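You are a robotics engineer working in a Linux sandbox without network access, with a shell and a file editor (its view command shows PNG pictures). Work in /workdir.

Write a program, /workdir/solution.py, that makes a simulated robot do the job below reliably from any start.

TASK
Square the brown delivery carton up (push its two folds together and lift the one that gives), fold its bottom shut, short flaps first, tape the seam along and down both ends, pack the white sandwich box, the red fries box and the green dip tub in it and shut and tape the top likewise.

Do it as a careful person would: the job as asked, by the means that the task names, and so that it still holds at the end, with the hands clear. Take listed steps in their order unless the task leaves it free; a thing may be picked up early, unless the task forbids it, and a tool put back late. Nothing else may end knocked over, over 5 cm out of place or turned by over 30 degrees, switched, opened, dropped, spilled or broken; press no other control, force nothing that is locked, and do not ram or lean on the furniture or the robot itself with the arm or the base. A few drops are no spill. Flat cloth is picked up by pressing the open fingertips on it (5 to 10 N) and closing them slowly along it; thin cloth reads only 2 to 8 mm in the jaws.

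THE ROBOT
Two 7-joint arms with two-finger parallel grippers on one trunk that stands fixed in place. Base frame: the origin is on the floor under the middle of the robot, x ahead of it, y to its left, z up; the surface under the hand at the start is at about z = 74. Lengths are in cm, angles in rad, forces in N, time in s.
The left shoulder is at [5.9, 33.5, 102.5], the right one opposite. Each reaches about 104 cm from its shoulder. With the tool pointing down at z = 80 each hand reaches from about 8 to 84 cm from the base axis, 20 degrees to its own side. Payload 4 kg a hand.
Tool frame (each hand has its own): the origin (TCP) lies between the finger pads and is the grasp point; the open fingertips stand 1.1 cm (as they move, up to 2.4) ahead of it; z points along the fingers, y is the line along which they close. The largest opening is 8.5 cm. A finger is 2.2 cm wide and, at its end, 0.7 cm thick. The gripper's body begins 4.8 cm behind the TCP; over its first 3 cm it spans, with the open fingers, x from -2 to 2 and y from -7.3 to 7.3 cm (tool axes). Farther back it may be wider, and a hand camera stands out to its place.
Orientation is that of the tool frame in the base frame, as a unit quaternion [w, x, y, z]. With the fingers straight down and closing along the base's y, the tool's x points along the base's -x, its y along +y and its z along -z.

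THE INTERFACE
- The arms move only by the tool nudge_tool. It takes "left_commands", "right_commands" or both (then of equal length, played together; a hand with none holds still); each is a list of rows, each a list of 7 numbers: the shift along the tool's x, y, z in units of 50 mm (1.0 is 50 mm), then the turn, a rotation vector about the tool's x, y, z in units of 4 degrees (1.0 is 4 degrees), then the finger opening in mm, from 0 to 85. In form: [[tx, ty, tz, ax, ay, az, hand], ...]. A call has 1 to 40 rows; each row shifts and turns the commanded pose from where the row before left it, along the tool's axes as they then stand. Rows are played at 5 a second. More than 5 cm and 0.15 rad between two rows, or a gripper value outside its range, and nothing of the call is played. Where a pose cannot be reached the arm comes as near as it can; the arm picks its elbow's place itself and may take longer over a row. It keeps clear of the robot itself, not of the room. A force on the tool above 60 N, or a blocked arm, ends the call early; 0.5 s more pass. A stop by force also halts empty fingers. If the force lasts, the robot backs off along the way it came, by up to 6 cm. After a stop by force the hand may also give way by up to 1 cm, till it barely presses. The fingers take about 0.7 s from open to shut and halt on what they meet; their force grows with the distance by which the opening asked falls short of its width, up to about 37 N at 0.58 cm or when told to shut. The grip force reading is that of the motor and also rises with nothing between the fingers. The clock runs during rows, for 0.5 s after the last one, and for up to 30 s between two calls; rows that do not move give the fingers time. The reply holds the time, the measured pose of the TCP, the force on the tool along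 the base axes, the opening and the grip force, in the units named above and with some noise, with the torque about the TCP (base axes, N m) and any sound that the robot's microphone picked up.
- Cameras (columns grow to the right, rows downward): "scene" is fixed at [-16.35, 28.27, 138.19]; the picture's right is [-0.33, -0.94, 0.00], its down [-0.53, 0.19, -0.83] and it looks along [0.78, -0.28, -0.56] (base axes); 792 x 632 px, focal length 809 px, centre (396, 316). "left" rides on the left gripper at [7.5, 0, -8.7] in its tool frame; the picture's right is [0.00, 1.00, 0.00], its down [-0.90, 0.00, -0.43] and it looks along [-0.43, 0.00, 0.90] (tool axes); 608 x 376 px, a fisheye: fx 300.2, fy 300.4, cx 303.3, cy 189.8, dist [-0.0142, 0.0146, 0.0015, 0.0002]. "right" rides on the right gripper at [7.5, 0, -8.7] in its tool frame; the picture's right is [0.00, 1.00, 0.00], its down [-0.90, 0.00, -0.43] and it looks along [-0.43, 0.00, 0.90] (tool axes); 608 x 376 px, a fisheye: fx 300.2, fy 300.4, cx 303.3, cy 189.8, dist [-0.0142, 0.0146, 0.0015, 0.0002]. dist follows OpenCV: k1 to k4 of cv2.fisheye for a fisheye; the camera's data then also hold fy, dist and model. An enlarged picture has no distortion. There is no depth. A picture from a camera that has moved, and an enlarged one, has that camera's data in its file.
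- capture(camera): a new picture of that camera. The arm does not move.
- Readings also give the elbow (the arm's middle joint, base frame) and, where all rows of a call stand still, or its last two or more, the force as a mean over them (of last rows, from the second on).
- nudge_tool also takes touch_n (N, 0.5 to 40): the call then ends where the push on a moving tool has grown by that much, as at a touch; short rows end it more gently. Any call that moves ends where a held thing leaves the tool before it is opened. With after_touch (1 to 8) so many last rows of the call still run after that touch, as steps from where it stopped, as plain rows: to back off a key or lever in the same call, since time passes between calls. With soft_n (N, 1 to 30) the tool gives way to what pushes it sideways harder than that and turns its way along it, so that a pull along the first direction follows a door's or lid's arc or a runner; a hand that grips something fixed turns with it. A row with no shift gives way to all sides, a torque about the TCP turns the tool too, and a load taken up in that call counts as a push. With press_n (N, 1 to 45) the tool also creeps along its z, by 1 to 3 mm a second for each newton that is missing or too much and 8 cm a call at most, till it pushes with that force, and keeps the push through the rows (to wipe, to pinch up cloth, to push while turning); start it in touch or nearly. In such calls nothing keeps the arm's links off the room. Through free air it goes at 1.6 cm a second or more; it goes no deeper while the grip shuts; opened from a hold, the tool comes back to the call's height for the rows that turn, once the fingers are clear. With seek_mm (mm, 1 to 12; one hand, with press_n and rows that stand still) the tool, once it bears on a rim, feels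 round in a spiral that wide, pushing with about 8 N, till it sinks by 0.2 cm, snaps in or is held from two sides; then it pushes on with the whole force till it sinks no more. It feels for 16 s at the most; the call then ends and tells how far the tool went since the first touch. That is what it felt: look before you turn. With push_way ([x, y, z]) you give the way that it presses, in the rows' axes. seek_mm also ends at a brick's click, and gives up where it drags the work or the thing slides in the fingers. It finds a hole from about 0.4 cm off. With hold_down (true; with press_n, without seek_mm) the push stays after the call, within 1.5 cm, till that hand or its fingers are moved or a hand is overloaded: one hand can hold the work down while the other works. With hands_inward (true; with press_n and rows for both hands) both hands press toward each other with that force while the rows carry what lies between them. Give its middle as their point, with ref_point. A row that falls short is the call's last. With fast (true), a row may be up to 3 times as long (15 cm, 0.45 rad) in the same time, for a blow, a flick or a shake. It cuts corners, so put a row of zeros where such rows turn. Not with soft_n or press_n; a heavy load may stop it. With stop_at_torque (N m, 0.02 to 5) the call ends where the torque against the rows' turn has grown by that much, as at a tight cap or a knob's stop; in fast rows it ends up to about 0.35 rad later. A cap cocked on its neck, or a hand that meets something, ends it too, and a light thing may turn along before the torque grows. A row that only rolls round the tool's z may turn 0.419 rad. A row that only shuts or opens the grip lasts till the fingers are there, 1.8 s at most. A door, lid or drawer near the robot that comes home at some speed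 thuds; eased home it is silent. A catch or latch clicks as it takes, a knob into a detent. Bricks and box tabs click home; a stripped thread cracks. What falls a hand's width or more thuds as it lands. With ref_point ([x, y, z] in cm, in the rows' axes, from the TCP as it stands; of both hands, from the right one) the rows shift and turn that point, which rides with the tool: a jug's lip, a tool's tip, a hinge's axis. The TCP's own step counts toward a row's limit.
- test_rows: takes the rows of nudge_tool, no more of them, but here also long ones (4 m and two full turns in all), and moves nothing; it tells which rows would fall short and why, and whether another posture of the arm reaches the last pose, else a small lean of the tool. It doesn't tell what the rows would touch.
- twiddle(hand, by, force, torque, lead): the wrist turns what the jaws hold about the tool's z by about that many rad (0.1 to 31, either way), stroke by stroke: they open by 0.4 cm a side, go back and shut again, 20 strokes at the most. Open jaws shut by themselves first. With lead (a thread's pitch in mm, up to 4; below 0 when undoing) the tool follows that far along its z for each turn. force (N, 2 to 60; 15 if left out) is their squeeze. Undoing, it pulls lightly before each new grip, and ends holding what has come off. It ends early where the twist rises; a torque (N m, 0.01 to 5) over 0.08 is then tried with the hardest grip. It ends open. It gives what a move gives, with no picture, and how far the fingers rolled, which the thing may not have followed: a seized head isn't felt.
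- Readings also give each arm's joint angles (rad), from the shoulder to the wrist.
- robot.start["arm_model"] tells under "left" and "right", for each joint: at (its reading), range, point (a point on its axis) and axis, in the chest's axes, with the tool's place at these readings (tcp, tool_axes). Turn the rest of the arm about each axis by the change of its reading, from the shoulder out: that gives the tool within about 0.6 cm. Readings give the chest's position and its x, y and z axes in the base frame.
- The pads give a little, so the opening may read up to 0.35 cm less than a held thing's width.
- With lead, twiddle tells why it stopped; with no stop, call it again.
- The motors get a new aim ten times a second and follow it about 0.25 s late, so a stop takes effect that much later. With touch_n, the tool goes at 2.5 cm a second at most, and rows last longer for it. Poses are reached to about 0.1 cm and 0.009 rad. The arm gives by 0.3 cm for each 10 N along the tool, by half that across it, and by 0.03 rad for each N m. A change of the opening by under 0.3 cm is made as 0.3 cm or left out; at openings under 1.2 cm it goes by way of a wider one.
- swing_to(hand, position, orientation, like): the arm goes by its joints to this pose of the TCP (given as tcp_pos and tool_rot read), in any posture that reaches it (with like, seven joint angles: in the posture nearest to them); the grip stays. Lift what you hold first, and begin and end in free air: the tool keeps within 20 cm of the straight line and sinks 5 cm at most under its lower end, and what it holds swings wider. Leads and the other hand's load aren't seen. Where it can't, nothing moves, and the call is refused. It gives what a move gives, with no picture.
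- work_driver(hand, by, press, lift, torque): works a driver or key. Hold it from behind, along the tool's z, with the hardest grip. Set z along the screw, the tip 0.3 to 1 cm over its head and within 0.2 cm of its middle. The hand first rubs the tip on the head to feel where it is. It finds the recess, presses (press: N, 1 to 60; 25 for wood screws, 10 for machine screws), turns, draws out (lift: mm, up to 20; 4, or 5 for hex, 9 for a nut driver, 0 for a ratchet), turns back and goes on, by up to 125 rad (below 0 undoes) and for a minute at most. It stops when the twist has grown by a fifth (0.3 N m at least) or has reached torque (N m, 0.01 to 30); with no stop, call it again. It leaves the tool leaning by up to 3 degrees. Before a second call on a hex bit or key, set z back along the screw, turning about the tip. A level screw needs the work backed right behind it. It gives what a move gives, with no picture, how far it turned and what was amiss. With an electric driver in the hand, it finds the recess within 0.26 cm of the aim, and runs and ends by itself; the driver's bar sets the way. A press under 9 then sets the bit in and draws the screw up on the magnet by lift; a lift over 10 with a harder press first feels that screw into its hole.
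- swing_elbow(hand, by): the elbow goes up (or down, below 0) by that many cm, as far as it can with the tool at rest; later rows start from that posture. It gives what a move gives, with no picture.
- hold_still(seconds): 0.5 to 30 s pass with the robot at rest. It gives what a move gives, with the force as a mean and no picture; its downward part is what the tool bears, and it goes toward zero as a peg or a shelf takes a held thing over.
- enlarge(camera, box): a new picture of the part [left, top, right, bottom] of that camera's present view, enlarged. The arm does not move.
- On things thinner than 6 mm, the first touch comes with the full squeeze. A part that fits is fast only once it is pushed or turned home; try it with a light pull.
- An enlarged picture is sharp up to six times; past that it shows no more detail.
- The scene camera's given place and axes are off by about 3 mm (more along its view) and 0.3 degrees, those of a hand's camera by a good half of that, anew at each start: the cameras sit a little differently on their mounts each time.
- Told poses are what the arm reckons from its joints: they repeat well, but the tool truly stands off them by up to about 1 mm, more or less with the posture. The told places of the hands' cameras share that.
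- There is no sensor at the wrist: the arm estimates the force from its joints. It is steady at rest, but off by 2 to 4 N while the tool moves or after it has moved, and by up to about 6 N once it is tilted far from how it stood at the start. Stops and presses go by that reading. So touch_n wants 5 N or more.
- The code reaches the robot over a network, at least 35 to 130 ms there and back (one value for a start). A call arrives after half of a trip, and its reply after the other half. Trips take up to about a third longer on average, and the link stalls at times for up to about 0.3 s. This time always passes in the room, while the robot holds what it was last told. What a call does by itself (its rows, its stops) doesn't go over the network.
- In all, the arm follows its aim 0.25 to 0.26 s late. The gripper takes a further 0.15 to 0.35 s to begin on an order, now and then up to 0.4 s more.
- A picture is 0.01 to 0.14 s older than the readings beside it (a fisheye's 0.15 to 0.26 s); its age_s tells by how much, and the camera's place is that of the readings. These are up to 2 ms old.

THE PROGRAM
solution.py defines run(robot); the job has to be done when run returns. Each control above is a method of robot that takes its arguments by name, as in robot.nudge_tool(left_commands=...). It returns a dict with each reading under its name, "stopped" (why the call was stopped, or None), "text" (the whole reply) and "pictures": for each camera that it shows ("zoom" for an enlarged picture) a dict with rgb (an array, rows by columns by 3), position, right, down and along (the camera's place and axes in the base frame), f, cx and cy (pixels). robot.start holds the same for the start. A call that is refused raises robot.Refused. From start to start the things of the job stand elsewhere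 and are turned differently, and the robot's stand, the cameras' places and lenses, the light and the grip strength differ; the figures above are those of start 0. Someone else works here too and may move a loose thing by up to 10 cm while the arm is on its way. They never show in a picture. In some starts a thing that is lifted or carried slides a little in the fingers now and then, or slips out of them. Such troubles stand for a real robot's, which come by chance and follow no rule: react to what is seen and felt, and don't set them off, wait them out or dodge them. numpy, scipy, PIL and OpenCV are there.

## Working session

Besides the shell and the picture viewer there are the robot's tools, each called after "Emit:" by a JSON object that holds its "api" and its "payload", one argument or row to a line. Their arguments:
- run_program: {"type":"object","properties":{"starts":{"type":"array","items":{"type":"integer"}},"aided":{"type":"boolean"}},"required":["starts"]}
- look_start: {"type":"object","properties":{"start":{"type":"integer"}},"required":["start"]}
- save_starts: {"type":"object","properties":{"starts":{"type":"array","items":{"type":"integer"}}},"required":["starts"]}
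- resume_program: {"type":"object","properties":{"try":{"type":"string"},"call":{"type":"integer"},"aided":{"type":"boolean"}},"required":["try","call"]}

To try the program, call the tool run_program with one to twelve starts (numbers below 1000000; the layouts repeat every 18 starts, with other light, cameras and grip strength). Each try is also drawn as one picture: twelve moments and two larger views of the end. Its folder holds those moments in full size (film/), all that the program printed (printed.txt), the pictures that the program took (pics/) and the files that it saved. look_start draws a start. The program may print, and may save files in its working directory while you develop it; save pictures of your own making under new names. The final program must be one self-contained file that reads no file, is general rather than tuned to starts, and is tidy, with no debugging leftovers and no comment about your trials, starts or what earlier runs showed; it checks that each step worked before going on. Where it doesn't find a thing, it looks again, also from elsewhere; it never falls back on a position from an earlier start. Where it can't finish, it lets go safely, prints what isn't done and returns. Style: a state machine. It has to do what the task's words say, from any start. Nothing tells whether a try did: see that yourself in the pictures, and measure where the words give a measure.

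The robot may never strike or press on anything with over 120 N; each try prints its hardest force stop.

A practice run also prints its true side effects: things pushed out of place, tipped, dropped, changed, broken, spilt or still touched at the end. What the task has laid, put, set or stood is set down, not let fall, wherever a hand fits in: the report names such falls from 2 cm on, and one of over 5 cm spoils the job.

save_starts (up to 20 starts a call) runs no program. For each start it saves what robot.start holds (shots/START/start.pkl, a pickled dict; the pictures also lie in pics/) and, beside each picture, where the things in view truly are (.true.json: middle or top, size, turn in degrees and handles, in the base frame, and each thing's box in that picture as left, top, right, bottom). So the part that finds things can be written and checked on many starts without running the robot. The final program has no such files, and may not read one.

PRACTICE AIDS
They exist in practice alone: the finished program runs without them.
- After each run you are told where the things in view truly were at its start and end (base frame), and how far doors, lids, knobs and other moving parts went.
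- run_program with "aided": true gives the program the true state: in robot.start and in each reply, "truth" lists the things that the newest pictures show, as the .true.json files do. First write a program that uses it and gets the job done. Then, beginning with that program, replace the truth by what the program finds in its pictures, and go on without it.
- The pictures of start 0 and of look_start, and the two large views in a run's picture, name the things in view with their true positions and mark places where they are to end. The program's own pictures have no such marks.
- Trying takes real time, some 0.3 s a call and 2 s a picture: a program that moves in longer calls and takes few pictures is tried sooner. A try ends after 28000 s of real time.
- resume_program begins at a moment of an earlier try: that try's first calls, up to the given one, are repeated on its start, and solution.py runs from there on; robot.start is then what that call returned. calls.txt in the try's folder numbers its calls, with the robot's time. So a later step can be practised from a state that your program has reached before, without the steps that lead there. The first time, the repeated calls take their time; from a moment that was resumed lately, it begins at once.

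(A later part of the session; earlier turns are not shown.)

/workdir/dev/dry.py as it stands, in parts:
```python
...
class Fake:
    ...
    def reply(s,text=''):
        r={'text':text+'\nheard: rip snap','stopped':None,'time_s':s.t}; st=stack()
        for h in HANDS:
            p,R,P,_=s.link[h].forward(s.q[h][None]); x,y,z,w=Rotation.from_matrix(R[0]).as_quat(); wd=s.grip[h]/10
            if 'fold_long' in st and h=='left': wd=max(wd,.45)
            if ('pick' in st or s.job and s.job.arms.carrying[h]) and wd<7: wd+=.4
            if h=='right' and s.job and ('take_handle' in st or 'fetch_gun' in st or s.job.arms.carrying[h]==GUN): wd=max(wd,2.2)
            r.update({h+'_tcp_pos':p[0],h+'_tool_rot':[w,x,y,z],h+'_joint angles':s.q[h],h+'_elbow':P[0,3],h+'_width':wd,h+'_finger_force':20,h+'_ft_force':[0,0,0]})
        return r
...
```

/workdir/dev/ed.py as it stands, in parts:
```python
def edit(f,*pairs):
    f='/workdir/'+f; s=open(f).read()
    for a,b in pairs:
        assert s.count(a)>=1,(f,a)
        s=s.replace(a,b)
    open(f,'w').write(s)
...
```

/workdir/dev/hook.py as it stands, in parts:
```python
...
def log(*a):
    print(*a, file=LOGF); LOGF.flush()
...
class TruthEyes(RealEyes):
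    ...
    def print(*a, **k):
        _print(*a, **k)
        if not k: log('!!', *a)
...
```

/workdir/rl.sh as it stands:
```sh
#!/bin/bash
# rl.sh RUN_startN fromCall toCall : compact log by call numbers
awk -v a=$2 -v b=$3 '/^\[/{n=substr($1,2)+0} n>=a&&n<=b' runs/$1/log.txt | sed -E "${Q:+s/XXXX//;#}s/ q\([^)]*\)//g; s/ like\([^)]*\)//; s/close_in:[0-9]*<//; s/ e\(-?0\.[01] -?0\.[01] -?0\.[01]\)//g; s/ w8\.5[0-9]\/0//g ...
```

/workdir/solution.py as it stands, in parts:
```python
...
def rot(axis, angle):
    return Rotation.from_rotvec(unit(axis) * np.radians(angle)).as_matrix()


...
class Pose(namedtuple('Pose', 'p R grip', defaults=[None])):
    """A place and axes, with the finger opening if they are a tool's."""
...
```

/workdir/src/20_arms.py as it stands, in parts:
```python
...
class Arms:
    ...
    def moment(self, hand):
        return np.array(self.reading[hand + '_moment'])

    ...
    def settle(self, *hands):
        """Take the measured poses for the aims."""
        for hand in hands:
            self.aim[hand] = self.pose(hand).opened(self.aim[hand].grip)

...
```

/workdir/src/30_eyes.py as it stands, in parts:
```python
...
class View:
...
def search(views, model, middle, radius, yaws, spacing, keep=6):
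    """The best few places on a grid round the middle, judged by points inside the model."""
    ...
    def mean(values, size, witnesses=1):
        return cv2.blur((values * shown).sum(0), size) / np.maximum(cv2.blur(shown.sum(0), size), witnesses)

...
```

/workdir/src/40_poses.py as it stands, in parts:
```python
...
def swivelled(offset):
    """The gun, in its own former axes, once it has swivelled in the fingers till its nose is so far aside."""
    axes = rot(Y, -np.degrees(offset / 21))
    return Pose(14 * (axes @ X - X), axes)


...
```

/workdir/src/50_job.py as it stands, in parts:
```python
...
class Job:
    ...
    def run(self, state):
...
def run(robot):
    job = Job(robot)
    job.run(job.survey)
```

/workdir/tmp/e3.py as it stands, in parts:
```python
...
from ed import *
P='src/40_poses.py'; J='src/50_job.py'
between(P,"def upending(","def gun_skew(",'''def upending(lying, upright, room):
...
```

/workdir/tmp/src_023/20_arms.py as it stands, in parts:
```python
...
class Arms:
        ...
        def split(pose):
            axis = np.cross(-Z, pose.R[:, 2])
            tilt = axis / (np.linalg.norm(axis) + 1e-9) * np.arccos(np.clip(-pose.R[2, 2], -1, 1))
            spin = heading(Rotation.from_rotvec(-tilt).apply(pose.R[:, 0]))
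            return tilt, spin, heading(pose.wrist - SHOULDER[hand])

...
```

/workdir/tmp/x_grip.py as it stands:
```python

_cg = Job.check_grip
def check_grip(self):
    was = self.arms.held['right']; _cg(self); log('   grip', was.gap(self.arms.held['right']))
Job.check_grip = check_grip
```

```bash
cd /workdir && sed -i "s/return np.array(self.reading\[hand + '_moment'\])/return np.array(self.reading[hand + '_moment'], float)/" src/20_arms.py && sed -i "s/h+'_width':wd,/h+'_width':wd,h+'_moment':[0,0,0],/" dev/dry.py dev/dry2.py && ./build.sh log tmp/x_grip.py 051_start296:115 stop=return_gun; cat dry.sh; sed -n 28,70p dev/dry.py
```

```text
2316 lines
#!/bin/bash
cd /workdir; cat src/*.py > tmp/t_dry$$.py; echo 'import os' >> tmp/t_dry$$.py; cat dev/v0.py dev/dry.py >> tmp/t_dry$$.py; OMP_NUM_THREADS=1 python3 tmp/t_dry$$.py "$@"; rm tmp/t_dry$$.py
    def cab(s,h,qs,where):
        if not s.job or not s.job.bench: return
        P=s.link[h].forward(qs)[2]
        for t,pts in zip(s.link[h].poses(qs),P):
            B=np.vstack([placed(hand_balls(8.0),t),chain((pts[3],t.wrist,6.0))]); e=s.job.bench.edge.local(B[:,:3])
            s.note((where,h[0],'CAB'),(B[:,3]+2-np.maximum(47-e[:,1],67-e[:,2])).max())
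    def nudge_tool(s,touch_n=None,**c):
        n=len(next(iter(c.values()))); s.t+=.6; where='<'.join(stack()[:2])
        for k in range(n):
            s.t+=.2; text=''
            for key,rows in c.items():
                h=key[:-9]; row=np.array(rows[k]); assert np.linalg.norm(row[:3])<=1 and np.radians(4)*np.linalg.norm(row[3:6])<=.15 and 0<=row[6]<=85,row
                s.cmd[h]=s.cmd[h]@Pose(5*row[:3],Rotation.from_rotvec(np.radians(4)*row[3:6]).as_matrix()); s.grip[h]=row[6]
                q,m=s.link[h].approach(s.q[h][None],s.cmd[h],5); s.q[h]=q[0]; d,a=s.link[h].poses(q)[0].gap(s.cmd[h])
                if k%3==0: s.cab(h,q,where)
                if not 'travel' in [f.name for f in traceback.extract_stack()]:
                    s.note((where,h[0],'lim'),(np.abs(q[0])-s.link[h].ends+.25).max()); s.note((where,h[0],'sing'),.2-abs(q[0][5]))
                if d>.4 or a>2:
                    text+=f'{h} hand out of reach, approached: row {k+1} (\n'; s.cmd[h]=s.link[h].poses(q)[0]; s.notes.append(f'short {where} {h[0]} {d:.1f} {a:.0f} q{q[0].round(1)}')
            if os.environ.get('Q') and re.search(os.environ['Q'],where) and 'right_commands' in c and k%3==0: print('     ',where,k,s.q['right'].round(1),s.job.box.local(s.cmd['right'].p).round(0))
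            if text: break
        return s.reply(text)
    def swing_to(s,hand,position,orientation,like):
        w,x,y,z=orientation; g=Pose(np.array(position),Rotation.from_quat([x,y,z,w]).as_matrix())
        q,m=s.link[hand].approach(np.array([like]),g,20); dt=1+2.8*np.abs(q[0]-s.q[hand]).max(); s.t+=dt; s.ts+=dt; s.swings+=1
        s.cab(hand,np.linspace(s.q[hand],q[0],8),'<'.join(stack()[:2]))
        s.q[hand]=q[0]; s.cmd[hand]=s.link[hand].poses(q)[0]
        if V: print('     swing',hand,q[0].round(1),f'{dt:.0f}s')
        return s.reply()
    def hold_still(s,seconds): s.t+=seconds; return s.reply()
class Eyes:
    def __init__(s,robot,arms): s.r=robot
    def survey(s):
        l=L[str(START)]; f={n:Pose.on_table(*l[TN[n]]['centre'][:2],l[TN[n]]['yaw'],BOARD*(n!=CARTON)) for n in (CARTON,*SIZE)}
        f[GUN]=Pose.on_table(*GUNS[START],3); return f
    def table_edge(s,flat):
        a,d=E[str(START)]; R=rot(Z,a); return Pose(R[:,1]*d+TABLE*Z,R)
    def carton(s,g,shape): return g.moved(3*g.R[:,0]) if 'make_room' in stack() and s.r.job.box.local(s.r.job.arms.aim['left'].p)[0]>-10 and g.gap(s.r.job.bench.flat)[0]<1 else g
    def likeliest(s,box,shapes): return shapes[0],box
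    def stance(s,box,b): return Shape(b.turns+1),box
    def gun(s,g): return g
    def food(s,n,g): return g
    def __getattr__(s,n): return lambda *a:True
```

Emit:
{"api": "resume_program", "payload": {
  "try": "051_start296",
  "call": 115,
  "aided": true
}}

```text
start 296: the program ran to its end; ended at 383 s after 49 calls; force stops 0; side effects: order gun is still touched; picture: runs/053_start296/film.png
truly, at the start (base frame, cm): brown delivery carton middle [60.6, -10.1, 74.2], turned -53.0 degrees; white sandwich box middle [52.6, 12.3, 77.3], turned -135.0 degrees; brown delivery carton inside top [57.0, -12.8, 82.8], turned -53.0 degrees; red fries box middle [46.1, 19.2, 77.2], turned -140.0 degrees; green dip tub middle [40.0, 25.8, 77.1], turned -137.0 degrees; black order board middle [46.5, 18.9, 74.6], turned -137.0 degrees; brown delivery carton front bottom flap middle [53.0, -15.7, 74.2], turned to 0.0 degrees (shut 90.0, open 0.0); brown delivery carton left bottom flap middle [51.2, -12.7, 74.9], turned to 0.0 degrees (shut 90.0, open 0.0); brown delivery carton back bottom flap middle [63.1, -29.4, 75.2], turned to 0.0 degrees (shut 90.0, open 0.0); brown delivery carton left wall middle [58.5, -7.3, 74.9], turned to 2.0 degrees (shut 90.0, open 0.0); brown delivery carton right bottom flap middle [65.6, -31.9, 74.5], turned to -0.0 degrees (shut 90.0, open 0.0); brown delivery carton left top flap middle [65.7, -1.9, 74.9], turned to 0.0 degrees (shut 90.0, open 0.0); brown delivery carton back wall middle [70.7, -23.8, 75.2], turned to 178.0 degrees (shut 90.0, open 0.0); brown delivery carton right wall middle [72.8, -26.6, 74.5], turned to 2.0 degrees (shut 90.0, open 0.0); brown delivery carton front top flap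 middle [68.1, -4.5, 74.2], turned to 0.0 degrees (shut 90.0, open 0.0); brown delivery carton back top flap middle [78.2, -18.2, 75.2], turned to 0.0 degrees (shut 90.0, open 0.0)
truly, at the end (base frame, cm): brown delivery carton middle [56.2, -21.9, 87.6], turned -63.0 degrees; white sandwich box middle [52.6, 12.3, 77.3], turned -135.0 degrees; brown delivery carton inside top [64.0, -18.0, 92.1], turned -63.0 degrees; red fries box middle [46.1, 19.2, 77.2], turned -140.0 degrees; green dip tub middle [40.0, 25.8, 77.1], turned -137.0 degrees; red tape gun middle [74.6, -40.5, 111.7], turned 167.0 degrees; brown delivery carton left bottom flap middle [60.5, -11.0, 92.3], turned to 90.0 degrees (shut 90.0, open 0.0); brown delivery carton left wall middle [58.5, -7.1, 87.6], turned to 89.8 degrees (shut 90.0, open 0.0); brown delivery carton back bottom flap middle [67.9, -16.0, 92.7], turned to 90.3 degrees (shut 90.0, open 0.0); brown delivery carton front bottom flap middle [60.1, -19.9, 92.7], turned to 90.2 degrees (shut 90.0, open 0.0); brown delivery carton back wall middle [71.8, -14.1, 87.6], turned to 90.2 degrees (shut 90.0, open 0.0); brown delivery carton right bottom flap middle [67.5, -25.0, 92.3], turned to 90.0 degrees (shut 90.0, open 0.0); brown delivery carton back top flap middle [71.7, -14.1, 78.3], turned to 1.0 degrees (shut 90.0, open 0.0); brown delivery carton right wall middle [69.5, -28.9, 87.6], turned to 89.8 degrees (shut 90.0, open 0.0); black order board middle [46.5, 18.9, 74.6], turned -137.0 degrees; carton leaflet middle [94.4, 4.3, 87.3], turned -30.0 degrees
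truly, parts that move: brown delivery carton front bottom flap turns from 90 (shut) to 0 (open) degrees: 0 at the start, 0 to 90.3 on the way, 90.2 at the end; brown delivery carton left bottom flap turns from 90 (shut) to 0 (open) degrees: 0 at the start, 0 to 90 on the way, 90 at the end; brown delivery carton back bottom flap turns from 90 (shut) to 0 (open) degrees: 0 at the start, 0 to 90.3 on the way, 90.3 at the end; brown delivery carton left wall turns from 90 (shut) to 0 (open) degrees: 2 at the start, 2 to 89.9 on the way, 89.8 at the end; brown delivery carton right bottom flap turns from 90 (shut) to 0 (open) degrees: -0 at the start, -0 to 90 on the way, 90 at the end; brown delivery carton left top flap turns from 90 (shut) to 0 (open) degrees: 0 at the start, 0 to 0 on the way, 0 at the end; brown delivery carton back wall turns from 90 (shut) to 0 (open) degrees: 178 at the start, 90.1 to 178 on the way, 90.2 at the end; brown delivery carton right wall turns from 90 (shut) to 0 (open) degrees: 2 at the start, 2 to 89.9 on the way, 89.8 at the end
```

```bash
cd /workdir; ./rl.sh 053_start296 0 70 | cut -c1-175
```

```text
>> tape at call 0
[1] 286s tape:540 |r e(-1.8 -7.2 27.4) F(-1 -2 -4) ROL(22.91 0.04 -4.45) w2.20/23  d(0.2 0.1) -0 in(-4.0 1.7 4.4)
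[2] 290s find_carton:215 |l p(-5.5 -0.0 32.6) F(0 2 2) w8.00/0  d(0.2 0.1) -0 in(-4.1 1.7 4.4)
   see carton  (63.7 -17.9) -64 err(-0.2 -0.1) -0.3 (0.96 0.77 55119.00) 1.6s
   grip (np.float64(0.06714228620165084), np.float64(0.8185111359011733))
[5] 293s tape:543 |l p(-5.4 0.1 27.6) e(0.1 0.1 -4.9) F(-2 2 3) w8.00/0  d(0.2 0.1) 0 in(-4.1 1.7 4.4)
[6] 295s tape:544 |l p(-5.2 0.0 21.7) e(0.2 0.0 -6.0) F(3 -0 13) w8.20/3  d(0.2 0.1) 0 in(-4.1 1.8 4.4)
[7] 298s tape:545 |l p(-5.1 0.0 20.2) e(0.4 0.0 -0.4) F(0 -0 22) w8.44/9  d(0.2 0.1) 0 in(-4.0 1.7 4.4)
[8] 301s tape:547 |r e(-0.8 -0.3 -3.7) F(2 -4 -5) ROL(15.60 -0.05 -4.50) w2.20/23  d(0.2 0.1) 0 in(-4.1 1.7 4.4)
[9] 302s land:25<tape:548 |r e(-0.9 -0.0 0.1) F(3 -3 -4) ROL(14.62 -0.10 -4.50) w2.20/23  d(0.2 0.1) 0 in(-4.0 1.7 4.4)
[10] 304s land:25<tape:548 |r e(-0.2 0.0 0.1) F(3 -3 -3) ROL(14.32 -0.06 -4.53) w2.20/23  d(0.2 0.1) 0 in(-4.0 1.7 4.5)
[11] 305s land:25<tape:548 |r e(-0.2 0.0 0.1) F(3 -2 -3) ROL(14.10 -0.07 -4.52) w2.20/23
[12] 306s land:25<tape:548 |r F(3 -3 -3) ROL(13.98 -0.10 -4.56) w2.20/22
[13] 307s land:25<tape:548 |r e(-0.0 -0.0 0.2) F(5 -3 -2) ROL(13.96 -0.07 -4.62) w2.20/22  d(0.2 0.1) 0 in(-4.0 1.7 4.4)
[14] 308s land:25<tape:548 |r F(7 -3 -4) ROL(13.90 -0.11 -4.80) w2.20/23 ['rip']
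[15] 310s roll:36<tape:549 |r e(0.2 -0.1 2.3) F(7 -3 -2) ROL(13.79 -0.04 -2.62) w2.20/23 ['rip']  d(0.1 0.2) 0 in(-4.0 1.8 4.3)
[16] 312s roll:36<tape:549 |r e(0.4 -0.0 2.3) F(7 -4 -4) ROL(13.79 -0.03 -0.41) w2.20/23 ['rip']
[17] 319s lift:46<tape:550 |r e(-14.4 0.2 7.9) F(-2 -1 -3) ROL(11.36 0.07 2.77) w2.20/23
[18] 320s land:25<tape:551 |r e(0.0 0.1 -0.5) F(-2 -0 -4) ROL(11.41 0.03 2.14) w2.20/23  d(0.1 0.2) 0 in(-4.1 1.7 4.4)
[19] 321s land:25<tape:551 |r F(-1 -0 -4) ROL(11.40 0.03 1.86) w2.20/23
[20] 322s land:25<tape:551 |r F(-0 -0 -4) ROL(11.37 0.04 1.67) w2.20/23
[21] 324s land:25<tape:551 |r F(-1 -0 -2) ROL(11.37 0.09 1.47) w2.20/23 ['rip']  d(0.1 0.2) 0 in(-4.0 1.8 4.3)
[22] 326s roll:36<tape:552 |r e(-2.7 0.1 0.2) F(1 -2 2) ROL(8.79 0.06 1.47) w2.20/23 ['rip']  d(0.1 0.2) 0 in(-4.0 1.7 4.4)
[23] 328s roll:36<tape:552 |r e(-2.7 0.0 0.5) F(1 -2 4) ROL(5.99 0.01 1.48) w2.20/23 ['rip']  d(0.1 0.2) 0 in(-4.1 1.7 4.4)
[24] 330s roll:36<tape:552 |r e(-2.6 0.0 0.5) F(1 -2 5) ROL(3.28 0.04 1.47) w2.20/23 ['rip']  d(0.1 0.2) 0 in(-4.1 1.7 4.3)
[25] 332s tape:553 |l p(-5.5 -0.0 22.7) e(-0.0 -0.0 4.3) F(0 3 1)  d(0.1 0.2) 0 in(-4.0 1.7 4.4)
[26] 334s tape:554 |l p(-7.3 6.7 24.2) e(-1.8 6.7 1.6) F(1 2 1)  d(0.1 0.2) 0 in(-4.1 1.7 4.3)
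[27] 337s tape:555 |l p(-7.3 6.7 21.2) e(0.0 0.0 -3.1) F(-6 1 22)  d(0.2 0.2) 0 in(-4.1 1.7 4.3)
[28] 340s roll:36<tape:556 |r e(-4.4 -0.1 0.4) F(1 -3 6) ROL(0.21 -0.10 1.48) w2.20/22 ['rip']  d(0.1 0.2) 0 in(-4.1 1.8 4.4)
[29] 342s roll:36<tape:556 |r e(-4.3 -0.1 0.3) F(-1 -1 4) ROL(-2.60 -0.05 1.47) w2.20/23 ['rip, rip']  d(0.1 0.2) 0 in(-4.1 1.7 4.4)
[30] 345s roll:36<tape:556 |r e(-4.2 -0.1 0.2) F(0 -2 4) ROL(-5.56 -0.15 1.47) w2.20/23 ['rip']
[31] 348s roll:36<tape:556 |r e(-4.3 -0.1 0.0) F(1 -1 4) ROL(-8.59 -0.17 1.45) w2.20/22 ['rip, rip']  d(0.1 0.2) 0 in(-4.1 1.7 4.3)
[32] 351s roll:36<tape:556 |r e(-4.2 -0.1 -0.1) F(1 -1 3) ROL(-11.51 -0.20 1.46) w2.20/23 ['rip']  d(0.1 0.2) 0 in(-4.1 1.7 4.4)
[33] 357s lift:46<tape:557 |r e(-11.7 -0.1 -7.8) F(-1 -2 -2) ROL(-15.14 -0.18 -1.01) w2.20/22  d(0.1 0.2) 0 in(-4.1 1.7 4.3)
[34] 358s land:25<tape:558 |r e(0.9 -0.1 0.0) F(-2 -2 -3) ROL(-14.29 -0.12 -0.93) w2.20/22  d(0.1 0.2) 0 in(-4.0 1.8 4.4)
[35] 359s land:25<tape:558 |r e(0.4 -0.1 -0.0) F(-2 -3 -4) ROL(-14.10 -0.11 -0.97) w2.20/22  d(0.1 0.2) 0 in(-4.1 1.7 4.4)
[36] 360s land:25<tape:558 |r e(0.3 -0.1 0.0) F(-2 -2 -4) ROL(-13.86 -0.15 -0.95) w2.20/23  d(0.1 0.2) 0 in(-4.1 1.7 4.3)
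[37] 362s land:25<tape:558 |r e(0.3 -0.1 -0.0) F(-2 -2 -4) ROL(-13.62 -0.10 -0.96) w2.20/23  d(0.1 0.2) 0 in(-4.0 1.7 4.4)
[38] 363s land:25<tape:558 |r e(0.3 -0.1 -0.0) F(-5 -2 -5) ROL(-13.55 -0.09 -1.11) w2.20/22  d(0.2 0.2) 0 in(-4.1 1.7 4.3)
[39] 364s land:25<tape:558 |r e(0.2 -0.2 0.0) F(-6 -1 -4) ROL(-13.51 -0.11 -1.17) w2.20/23
[40] 365s land:25<tape:558 |r e(0.1 -0.2 -0.0) F(-7 -1 -4) ROL(-13.40 -0.13 -1.26) w2.20/23 ['rip']  d(0.2 0.2) 0 in(-4.0 1.7 4.3)
[41] 367s roll:36<tape:559 |r e(-0.1 -0.2 -1.7) F(-7 -2 -4) ROL(-13.33 -0.05 -2.99) w2.20/22 ['rip']  d(0.3 0.3) 0 in(-4.1 1.6 4.3)
[42] 369s roll:36<tape:559 |r e(-0.3 -0.2 -1.8) F(-7 -2 -3) ROL(-13.28 -0.06 -4.83) w2.20/23 ['rip']  d(0.3 0.3) 0 in(-4.2 1.7 4.3)
[43] 370s cut_tape:578<tape:560 |r e(2.1 -0.2 2.3) F(-6 -3 -4) ROL(-13.16 -0.12 -4.72) w2.20/23  d(0.3 0.3) 0 in(-4.1 1.6 4.3)
[44] 372s cut_tape:578<tape:560 |r e(1.0 -0.2 0.9) F(-4 -1 -4) ROL(-13.12 -0.09 -4.76) w2.24/23
[45] 373s cut_tape:578<tape:560 |r e(0.9 -0.2 0.8) F(-6 -1 -4) ROL(-13.23 -0.14 -4.71) w2.24/23 ['snap']  d(0.3 0.3) 0 in(-4.1 1.7 4.3)
[46] 375s cut_tape:581<tape:560 |r e(-3.6 -0.1 -0.0) F(-1 0 -3) ROL(-16.23 -0.17 -4.57) w2.24/23  d(0.3 0.3) 0 in(-4.1 1.7 4.4)
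[47] 380s cut_tape:582<tape:560 |r e(50.3 0.1 12.4) F(1 -1 -4) ROL(20.14 0.11 5.08) w2.20/23
[48] 382s tape:563 |l p(-7.3 6.7 25.3) e(-0.0 0.0 5.6) F(-1 2 0)  d(0.2 0.3) 1 in(-4.1 1.6 4.4)
[49] 383s tape:564 |l p(-17.3 6.8 29.3) e(-10.0 0.1 4.1) F(-1 2 2)  d(0.2 0.3) 1 in(-4.1 1.7 4.3)
>> return_gun at call 49
```

```bash
cd /workdir && cat tmp/x_grip.py > tmp/x_grip2.py && cat >> tmp/x_grip2.py <<'E'

def experiment(job, tap):
    global upending
    real = upending
    def once(a, b, room):
        global upending
        upending = real
        return [b]
    upending = once
    job.arms.settle('right')
    job.run(job.tape)
E
sed -n '/def settle/,/def wait/p' src/20_arms.py; ./build.sh log tmp/x_grip2.py 051_start296:115 stop=return_gun
```

```text
    def settle(self, *hands):
        """Take the measured poses for the aims."""
        for hand in hands:
            self.aim[hand] = self.pose(hand).opened(self.aim[hand].grip)

    def wait(self, seconds):
2327 lines
```

Emit:
{"api": "resume_program", "payload": {
  "try": "051_start296",
  "call": 116,
  "aided": true
}}

```text
start 296: the program ran to its end; ended at 385 s after 50 calls; force stops 0; side effects: order gun is still touched; picture: runs/054_start296/film.png
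truly, at the start (base frame, cm): brown delivery carton middle [60.6, -10.1, 74.2], turned -53.0 degrees; white sandwich box middle [52.6, 12.3, 77.3], turned -135.0 degrees; brown delivery carton inside top [57.0, -12.8, 82.8], turned -53.0 degrees; red fries box middle [46.1, 19.2, 77.2], turned -140.0 degrees; green dip tub middle [40.0, 25.8, 77.1], turned -137.0 degrees; black order board middle [46.5, 18.9, 74.6], turned -137.0 degrees; brown delivery carton front bottom flap middle [53.0, -15.7, 74.2], turned to 0.0 degrees (shut 90.0, open 0.0); brown delivery carton left bottom flap middle [51.2, -12.7, 74.9], turned to 0.0 degrees (shut 90.0, open 0.0); brown delivery carton back bottom flap middle [63.1, -29.4, 75.2], turned to 0.0 degrees (shut 90.0, open 0.0); brown delivery carton left wall middle [58.5, -7.3, 74.9], turned to 2.0 degrees (shut 90.0, open 0.0); brown delivery carton right bottom flap middle [65.6, -31.9, 74.5], turned to -0.0 degrees (shut 90.0, open 0.0); brown delivery carton left top flap middle [65.7, -1.9, 74.9], turned to 0.0 degrees (shut 90.0, open 0.0); brown delivery carton back wall middle [70.7, -23.8, 75.2], turned to 178.0 degrees (shut 90.0, open 0.0); brown delivery carton right wall middle [72.8, -26.6, 74.5], turned to 2.0 degrees (shut 90.0, open 0.0); brown delivery carton front top flap middle [68.1, -4.5, 74.2], turned to 0.0 degrees (shut 90.0, open 0.0); brown delivery carton back top flap middle [78.2, -18.2, 75.2], turned to 0.0 degrees (shut 90.0, open 0.0)
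truly, at the end (base frame, cm): brown delivery carton middle [56.2, -21.9, 87.6], turned -63.0 degrees; white sandwich box middle [52.6, 12.3, 77.3], turned -135.0 degrees; brown delivery carton inside top [64.0, -18.0, 92.1], turned -63.0 degrees; red fries box middle [46.1, 19.2, 77.2], turned -140.0 degrees; green dip tub middle [40.0, 25.8, 77.1], turned -137.0 degrees; red tape gun middle [74.4, -40.5, 111.6], turned -134.0 degrees; brown delivery carton left bottom flap middle [60.5, -11.0, 92.3], turned to 90.0 degrees (shut 90.0, open 0.0); brown delivery carton left wall middle [58.6, -7.1, 87.6], turned to 89.9 degrees (shut 90.0, open 0.0); brown delivery carton back bottom flap middle [67.9, -16.1, 92.7], turned to 90.3 degrees (shut 90.0, open 0.0); brown delivery carton front bottom flap middle [60.1, -20.0, 92.7], turned to 90.2 degrees (shut 90.0, open 0.0); brown delivery carton back wall middle [71.8, -14.1, 87.6], turned to 90.1 degrees (shut 90.0, open 0.0); brown delivery carton right bottom flap middle [67.5, -25.1, 92.3], turned to 90.0 degrees (shut 90.0, open 0.0); brown delivery carton back top flap middle [71.7, -14.2, 78.3], turned to 1.1 degrees (shut 90.0, open 0.0); brown delivery carton right wall middle [69.5, -28.9, 87.6], turned to 89.9 degrees (shut 90.0, open 0.0); black order board middle [46.5, 18.9, 74.6], turned -137.0 degrees; carton leaflet middle [94.4, 4.3, 87.3], turned -30.0 degrees
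truly, parts that move: brown delivery carton front bottom flap turns from 90 (shut) to 0 (open) degrees: 0 at the start, 0 to 90.3 on the way, 90.2 at the end; brown delivery carton left bottom flap turns from 90 (shut) to 0 (open) degrees: 0 at the start, 0 to 90 on the way, 90 at the end; brown delivery carton back bottom flap turns from 90 (shut) to 0 (open) degrees: 0 at the start, 0 to 90.3 on the way, 90.3 at the end; brown delivery carton left wall turns from 90 (shut) to 0 (open) degrees: 2 at the start, 2 to 89.9 on the way, 89.9 at the end; brown delivery carton right bottom flap turns from 90 (shut) to 0 (open) degrees: -0 at the start, -0 to 90 on the way, 90 at the end; brown delivery carton left top flap turns from 90 (shut) to 0 (open) degrees: 0 at the start, 0 to 0 on the way, 0 at the end; brown delivery carton back wall turns from 90 (shut) to 0 (open) degrees: 178 at the start, 90.1 to 178 on the way, 90.1 at the end; brown delivery carton right wall turns from 90 (shut) to 0 (open) degrees: 2 at the start, 2 to 89.9 on the way, 89.9 at the end
```

```bash
cd /workdir; ./rl.sh 054_start296 0 70 | cut -c1-135
```

```text
>> tape at call 0
[1] 286s tape:540 |r F(-1 -2 -3) ROL(23.03 0.17 -4.63) w2.20/23  d(0.2 0.1) -0 in(-4.0 1.7 4.4)
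[2] 290s find_carton:215 |l p(-5.5 -0.0 32.6) F(0 3 1) w8.00/0  d(0.2 0.1) -0 in(-4.1 1.7 4.4)
   see carton  (63.7 -17.9) -64 err(-0.2 -0.1) -0.3 (0.96 0.77 55184.40) 1.3s
   grip (np.float64(0.08952245618437596), np.float64(1.0913481812015655))
[5] 292s tape:543 |l p(-5.4 0.0 27.6) e(0.1 0.1 -5.0) F(0 3 4) w8.00/0  d(0.2 0.1) 0 in(-4.1 1.7 4.4)
[6] 295s tape:544 |l p(-5.3 0.1 21.6) e(0.2 0.1 -6.0) F(2 1 13) w8.20/3  d(0.2 0.1) 0 in(-4.0 1.7 4.3)
[7] 298s tape:545 |l p(-5.2 0.1 20.2) e(0.3 0.1 -0.4) F(1 0 23) w8.40/9  d(0.2 0.1) 0 in(-4.0 1.7 4.4)
[8] 300s tape:547 |r e(-0.9 -0.4 -3.8) F(1 -3 -4) ROL(15.58 0.05 -4.70) w2.20/22  d(0.2 0.1) 0 in(-4.1 1.8 4.4)
[9] 302s land:25<tape:548 |r e(-1.0 0.0 0.0) F(2 -2 -3) ROL(14.63 0.05 -4.71) w2.20/23  d(0.2 0.1) 0 in(-4.1 1.7 4.4)
[10] 303s land:25<tape:548 |r e(-0.3 0.0 -0.0) F(1 -1 -4) ROL(14.34 0.10 -4.73) w2.20/23  d(0.2 0.1) 0 in(-4.0 1.7 4.4)
[11] 304s land:25<tape:548 |r e(-0.3 0.0 -0.0) F(1 -1 -2) ROL(14.09 0.06 -4.74) w2.20/23
[12] 306s land:25<tape:548 |r e(-0.2 0.1 -0.0) F(2 -1 -3) ROL(13.96 0.12 -4.80) w2.20/23
[13] 307s land:25<tape:548 |r e(-0.2 0.0 -0.0) F(2 -2 -3) ROL(13.91 0.10 -4.90) w2.20/23  d(0.2 0.1) 0 in(-4.0 1.8 4.3)
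[14] 308s land:25<tape:548 |r F(3 -3 -4) ROL(13.89 0.13 -4.98) w2.20/22  d(0.2 0.1) 0 in(-4.0 1.8 4.4)
[15] 309s land:25<tape:548 |r F(5 -3 -3) ROL(13.87 0.11 -5.06) w2.20/23  d(0.2 0.1) 0 in(-4.1 1.7 4.4)
[16] 311s roll:36<tape:549 |r e(0.3 -0.1 2.1) F(5 -3 -3) ROL(13.82 0.06 -2.93) w2.20/23 ['rip']  d(0.2 0.1) 0 in(-4.0 1.7 4.4)
[17] 313s roll:36<tape:549 |r e(0.3 -0.1 2.2) F(6 -1 -2) ROL(13.81 0.02 -0.60) w2.20/22 ['rip']  d(0.2 0.1) 0 in(-4.1 1.7 4.4)
[18] 319s lift:46<tape:550 |r e(-14.6 -0.0 7.6) F(-0 -2 -5) ROL(11.45 0.13 2.47) w2.20/23  d(0.2 0.1) 0 in(-4.1 1.8 4.3)
[19] 321s land:25<tape:551 |r e(-0.1 -0.0 -0.8) F(-0 -1 -5) ROL(11.49 0.09 1.83) w2.20/23  d(0.2 0.1) 0 in(-4.0 1.7 4.5)
[20] 322s land:25<tape:551 |r e(-0.1 0.0 -0.4) F(0 -2 -4) ROL(11.47 0.10 1.61) w2.20/22  d(0.2 0.1) 0 in(-4.1 1.7 4.4)
[21] 323s land:25<tape:551 |r e(-0.1 -0.1 -0.3) F(0 -1 -1) ROL(11.53 0.14 1.47) w2.20/23  d(0.2 0.1) 0 in(-4.0 1.7 4.4)
[22] 324s land:25<tape:551 |r e(-0.2 -0.1 -0.0) F(0 -1 2) ROL(11.54 0.11 1.46) w2.20/23 ['rip']
[23] 327s roll:36<tape:552 |r e(-2.8 -0.1 0.2) F(2 -3 8) ROL(9.04 0.15 1.48) w2.20/23 ['rip']  d(0.2 0.1) 0 in(-4.1 1.7 4.4)
[24] 329s roll:36<tape:552 |r e(-2.8 -0.1 0.5) F(1 0 6) ROL(6.24 0.19 1.47) w2.20/23 ['rip']
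[25] 331s roll:36<tape:552 |r e(-2.8 -0.2 0.5) F(3 -1 7) ROL(3.47 0.10 1.47) w2.20/23 ['rip']  d(0.2 0.1) 0 in(-4.0 1.7 4.4)
[26] 333s tape:553 |l p(-5.5 -0.1 22.6) e(-0.0 -0.1 4.2) F(1 3 1)
[27] 335s tape:554 |l p(-7.3 6.6 24.3) e(-1.8 6.6 1.7) F(2 3 2)
[28] 338s tape:555 |l p(-7.3 6.7 21.2) e(-0.0 0.0 -3.1) F(-4 1 22)  d(0.1 0.2) 0 in(-4.1 1.7 4.4)
[29] 341s roll:36<tape:556 |r e(-4.4 -0.2 0.4) F(3 -1 7) ROL(0.41 0.09 1.46) w2.20/23 ['rip']  d(0.1 0.2) 0 in(-4.1 1.8 4.3)
[30] 344s roll:36<tape:556 |r e(-4.4 -0.2 0.3) F(-0 -3 6) ROL(-2.49 0.14 1.46) w2.20/23 ['rip, rip']  d(0.1 0.2) 0 in(-4.1 1.7 4.3)
[31] 346s roll:36<tape:556 |r e(-4.3 -0.2 0.1) F(1 -2 6) ROL(-5.36 -0.02 1.40) w2.20/22 ['rip']
[32] 349s roll:36<tape:556 |r e(-4.3 -0.2 -0.1) F(2 -2 7) ROL(-8.22 0.03 1.39) w2.20/23 ['rip, rip']  d(0.1 0.2) 0 in(-4.1 1.7 4.4)
[33] 352s roll:36<tape:556 |r e(-4.2 -0.2 -0.3) F(2 0 9) ROL(-11.13 -0.04 1.39) w2.20/22 ['rip']  d(0.1 0.2) 0 in(-4.0 1.8 4.3)
[34] 358s lift:46<tape:557 |r e(-11.8 -0.1 -8.4) F(-2 -2 -4) ROL(-15.06 0.03 -1.47) w2.20/22  d(0.1 0.2) 0 in(-4.1 1.7 4.3)
[35] 359s land:25<tape:558 |r e(0.8 -0.1 -0.6) F(-3 -2 -4) ROL(-14.34 -0.02 -1.48) w2.20/22  d(0.1 0.2) 0 in(-4.0 1.7 4.3)
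[36] 360s land:25<tape:558 |r e(0.3 -0.2 -0.6) F(-3 -1 -4) ROL(-14.06 -0.06 -1.46) w2.20/23  d(0.1 0.2) 0 in(-4.1 1.7 4.3)
[37] 362s land:25<tape:558 |r e(0.3 -0.1 -0.6) F(-3 -1 -4) ROL(-13.85 -0.02 -1.44) w2.20/23
[38] 363s land:25<tape:558 |r e(0.3 -0.2 -0.6) F(-3 -2 -4) ROL(-13.58 -0.06 -1.47) w2.20/22  d(0.1 0.2) 0 in(-4.1 1.8 4.3)
[39] 364s land:25<tape:558 |r e(0.2 -0.1 -0.6) F(-5 -1 -4) ROL(-13.53 -0.04 -1.56) w2.20/23  d(0.1 0.3) 0 in(-4.1 1.7 4.3)
[40] 365s land:25<tape:558 |r e(0.1 -0.2 -0.5) F(-7 -1 -3) ROL(-13.50 -0.02 -1.59) w2.20/22
[41] 366s land:25<tape:558 |r e(-0.0 -0.2 -0.5) F(-8 -2 -4) ROL(-13.41 -0.00 -1.64) w2.20/23 ['rip']  d(0.2 0.2) 0 in(-4.1 1.7 4.3)
[42] 368s roll:36<tape:559 |r e(-0.1 -0.2 -2.3) F(-7 -0 -4) ROL(-13.28 0.08 -3.54) w2.20/23  d(0.2 0.3) 0 in(-4.1 1.6 4.3)
[43] 369s land:25<roll:42 |r e(-0.3 -0.2 -0.5) F(-8 -1 -3) ROL(-13.22 0.12 -3.58) w2.24/23 ['rip']  d(0.3 0.3) 0 in(-4.1 1.6 4.3)
[44] 371s roll:36<tape:559 |r e(-0.2 -0.2 -2.3) F(-7 -2 -3) ROL(-12.96 0.08 -5.39) w2.31/22  d(0.3 0.3) 0 in(-4.3 1.5 4.2)
[45] 373s cut_tape:578<tape:560 |r e(1.8 -0.2 1.7) F(-6 -3 -5) ROL(-12.81 -0.03 -5.24) w2.31/22  d(0.4 0.3) 0 in(-4.2 1.5 4.2)
[46] 374s cut_tape:578<tape:560 |r e(0.9 -0.2 0.3) F(-4 -2 -4) ROL(-12.76 -0.00 -5.17) w2.31/23 ['snap']  d(0.4 0.3) 0 in(-4.2 1.4 4.3)
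[47] 377s cut_tape:581<tape:560 |r e(-4.0 -0.1 -0.6) F(0 -1 -3) ROL(-16.23 0.01 -5.04) w2.27/23  d(0.4 0.3) 0 in(-4.2 1.6 4.3)
[48] 382s cut_tape:582<tape:560 |r e(51.4 -0.1 13.0) F(-2 -1 -3) ROL(20.28 0.01 4.85) w2.20/23
[49] 383s tape:563 |l p(-7.3 6.7 25.4) e(-0.0 0.0 5.6) F(-3 3 1)  d(0.2 0.3) 1 in(-4.2 1.7 4.3)
[50] 385s tape:564 |l p(-17.3 6.7 29.3) e(-10.0 0.1 4.1) F(-1 3 1)
>> return_gun at call 50
```

```bash
cd /workdir && python - <<'E'
import re,glob,numpy as np
A=[]
for f in sorted(glob.glob('/workdir/runs/0[45]*/log.txt')+glob.glob('/workdir/runs/03[59]*/log.txt')):
    P=[]
    for l in open(f):
        m=re.search(r'^\[(\d+)\] \d+s (\w+).*? e\(([^)]*)\) F\(([^)]*)\) ROL\(([^)]*)\) M\(([^)]*)\) w(\d\.\d+)/(\d+)',l)
        if m: P.append(dict(k=m[2],R=np.array(m[5].split(),float),F=float(m[4].split()[0]),M=float(m[6].split()[1]),rip="heard: rip" in l,w=float(m[7]),g=m[8]))
    for i,p in enumerate(P):
        if p['k']=='land' and P[i-1]['k']=='lift' and p['R'][0]<-13:
            j=i; s=''; b=P[i-1]; no=False
            while j<len(P) and P[j]['k'] in ('land','roll'):
                q=P[j]; d=q['M']-b['M']
                if d>.25 or q['k']=='roll': s+=f" {'R' if q['k']=='roll' else ''}{d:.2f}{'*' if q['rip'] else ''}"+(f"[{q['w']-b['w']:.2f}]" if q['w']>b['w']+.01 else '')
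                if q['k']=='roll': A.append((d,q['rip'])); no|=not q['rip']
                j+=1
            if no: print(f[14:17],f[23:26],b['g'],s)
A=np.array(A); print(len(A),A[:,1].mean(),np.percentile(A[A[:,1]>0,0],[0,10,50,90,100]).round(2))
E
```

```text
039 263 36  0.38* R0.44* R0.37 0.40*
042 275 39  R0.08* R0.29 0.47*
043 282 30  0.28 0.47* R0.66* R0.61 0.88*
052 296 23  0.51 0.63* R0.87* R0.74 0.85 1.03 1.03[0.07]
054 296 22  0.44 0.51* R0.65 0.68*[0.04] R0.81[0.11]
170 0.9647058823529412 [0.08 0.45 0.64 0.88 1.08]
```

```bash
cd /workdir && python - <<'E'
import sys; sys.path.insert(0,'dev')
from ed import edit
edit('src/40_poses.py',('''    axes = rot(Y, -np.degrees(offset / 21))
    return Pose(14 * (axes @ X - X), axes)
''','''    pivot, nose = -14 * X, 7 * X
    axes = rot(Y, -np.degrees(offset / (nose - pivot)[0]))
    return Pose(pivot - axes @ pivot, axes)
'''))
E
time ./dry.sh 3 8 2>&1 | cut -c1-220; ./build.sh; cp solution.py tmp/solution_055.py; cp -r src tmp/src_055; diff tmp/solution_048.py solution.py; grep -n "open(\|truth\|aided" solution.py
```

```text
== 3  draw 18.0 8 up [37.  6. 12.] 2.0 up [36. -0. 12.] 1.8The carton is packed and taped.
  794s swings 41 141s cpu 28 make_room l CAB 2.0; fold_long l lim 0.1; set_down<return_gun r risk 18.1
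== 8  draw 16.0 2 up [37.  5. 12.] 2.0 up [35.  4. 12.] 1.4The carton is packed and taped.
  757s swings 37 127s cpu 24 fold_long l lim 0.1; set_down<return_gun r risk 18.1; stand_by<pick l CAB 0.5
2059 lines
308a309,311
>     def moment(self, hand):
>         return np.array(self.reading[hand + '_moment'], float)
> 
830a834,839
>     def nose_offset(self, gun):
>         """How far aside, along the roll's axis, the left camera sees the tape on the nose of the held gun."""
>         across = np.linspace(-8, 8, 161)
>         tints = self.look()[1].tint(gun.point([[vec(x, ROLLER[1], z) for z in across] for x in (5, 7, 9)])).sum(2).mean(0)
>         return across[np.convolve(tints - np.median(tints), np.ones(49), 'same').argmax()]
> 
1007a1017,1023
> def swivelled(offset):
>     """The gun, in its own former axes, once it has swivelled in the fingers till its nose is so far aside."""
>     pivot, nose = -14 * X, 7 * X
>     axes = rot(Y, -np.degrees(offset / (nose - pivot)[0]))
>     return Pose(pivot - axes @ pivot, axes)
> 
> 
1308c1324
<         self.unloaded = job.arms.force('right')
---
>         self.force, self.moment, self.width = job.arms.force('right'), job.arms.moment('right'), job.arms.width('right')
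1312c1328,1332
<         return (self.unloaded - self.job.arms.force('right')) @ self.job.box.R @ self.push
---
>         return (self.force - self.job.arms.force('right')) @ self.job.box.R @ self.push
> 
>     def leverage(self):
>         """The moment with which the load twists the handle in the fingers, in N m."""
>         return abs((self.moment - self.job.arms.moment('right')) @ self.job.box.R[:, 1])
1315c1335,1336
<         return self.load() > 14 or self.job.arms.width('right') > HANDLE + 0.12
---
>         """Whether the roller bears hard, or the handle begins to pry the fingers open."""
>         return self.load() > 14 or self.job.arms.width('right') > self.width + 0.06
1321c1342
<             if self.load() > 8 or self.overloaded():
---
>             if self.load() > 8 or self.leverage() > 0.8 or self.overloaded():
1541a1563
>         self.stand_by('left')
1835a1858
>         self.check_grip()
1858a1882,1889
> 
>     def check_grip(self):
>         """See how the gun sits in the fingers, so that its roller comes square and in the middle onto the seam."""
>         arms = self.arms
>         offset = self.eyes.nose_offset(arms.aim['right'] @ arms.held['right'].inverse())
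>         if abs(offset) > 3.5:
>             raise Trouble('the tape gun sits askew in the fingers')
>         arms.held['right'] = swivelled(offset).inverse() @ arms.held['right']
real	0m52.684s
user	0m49.770s
sys	0m2.740s
```

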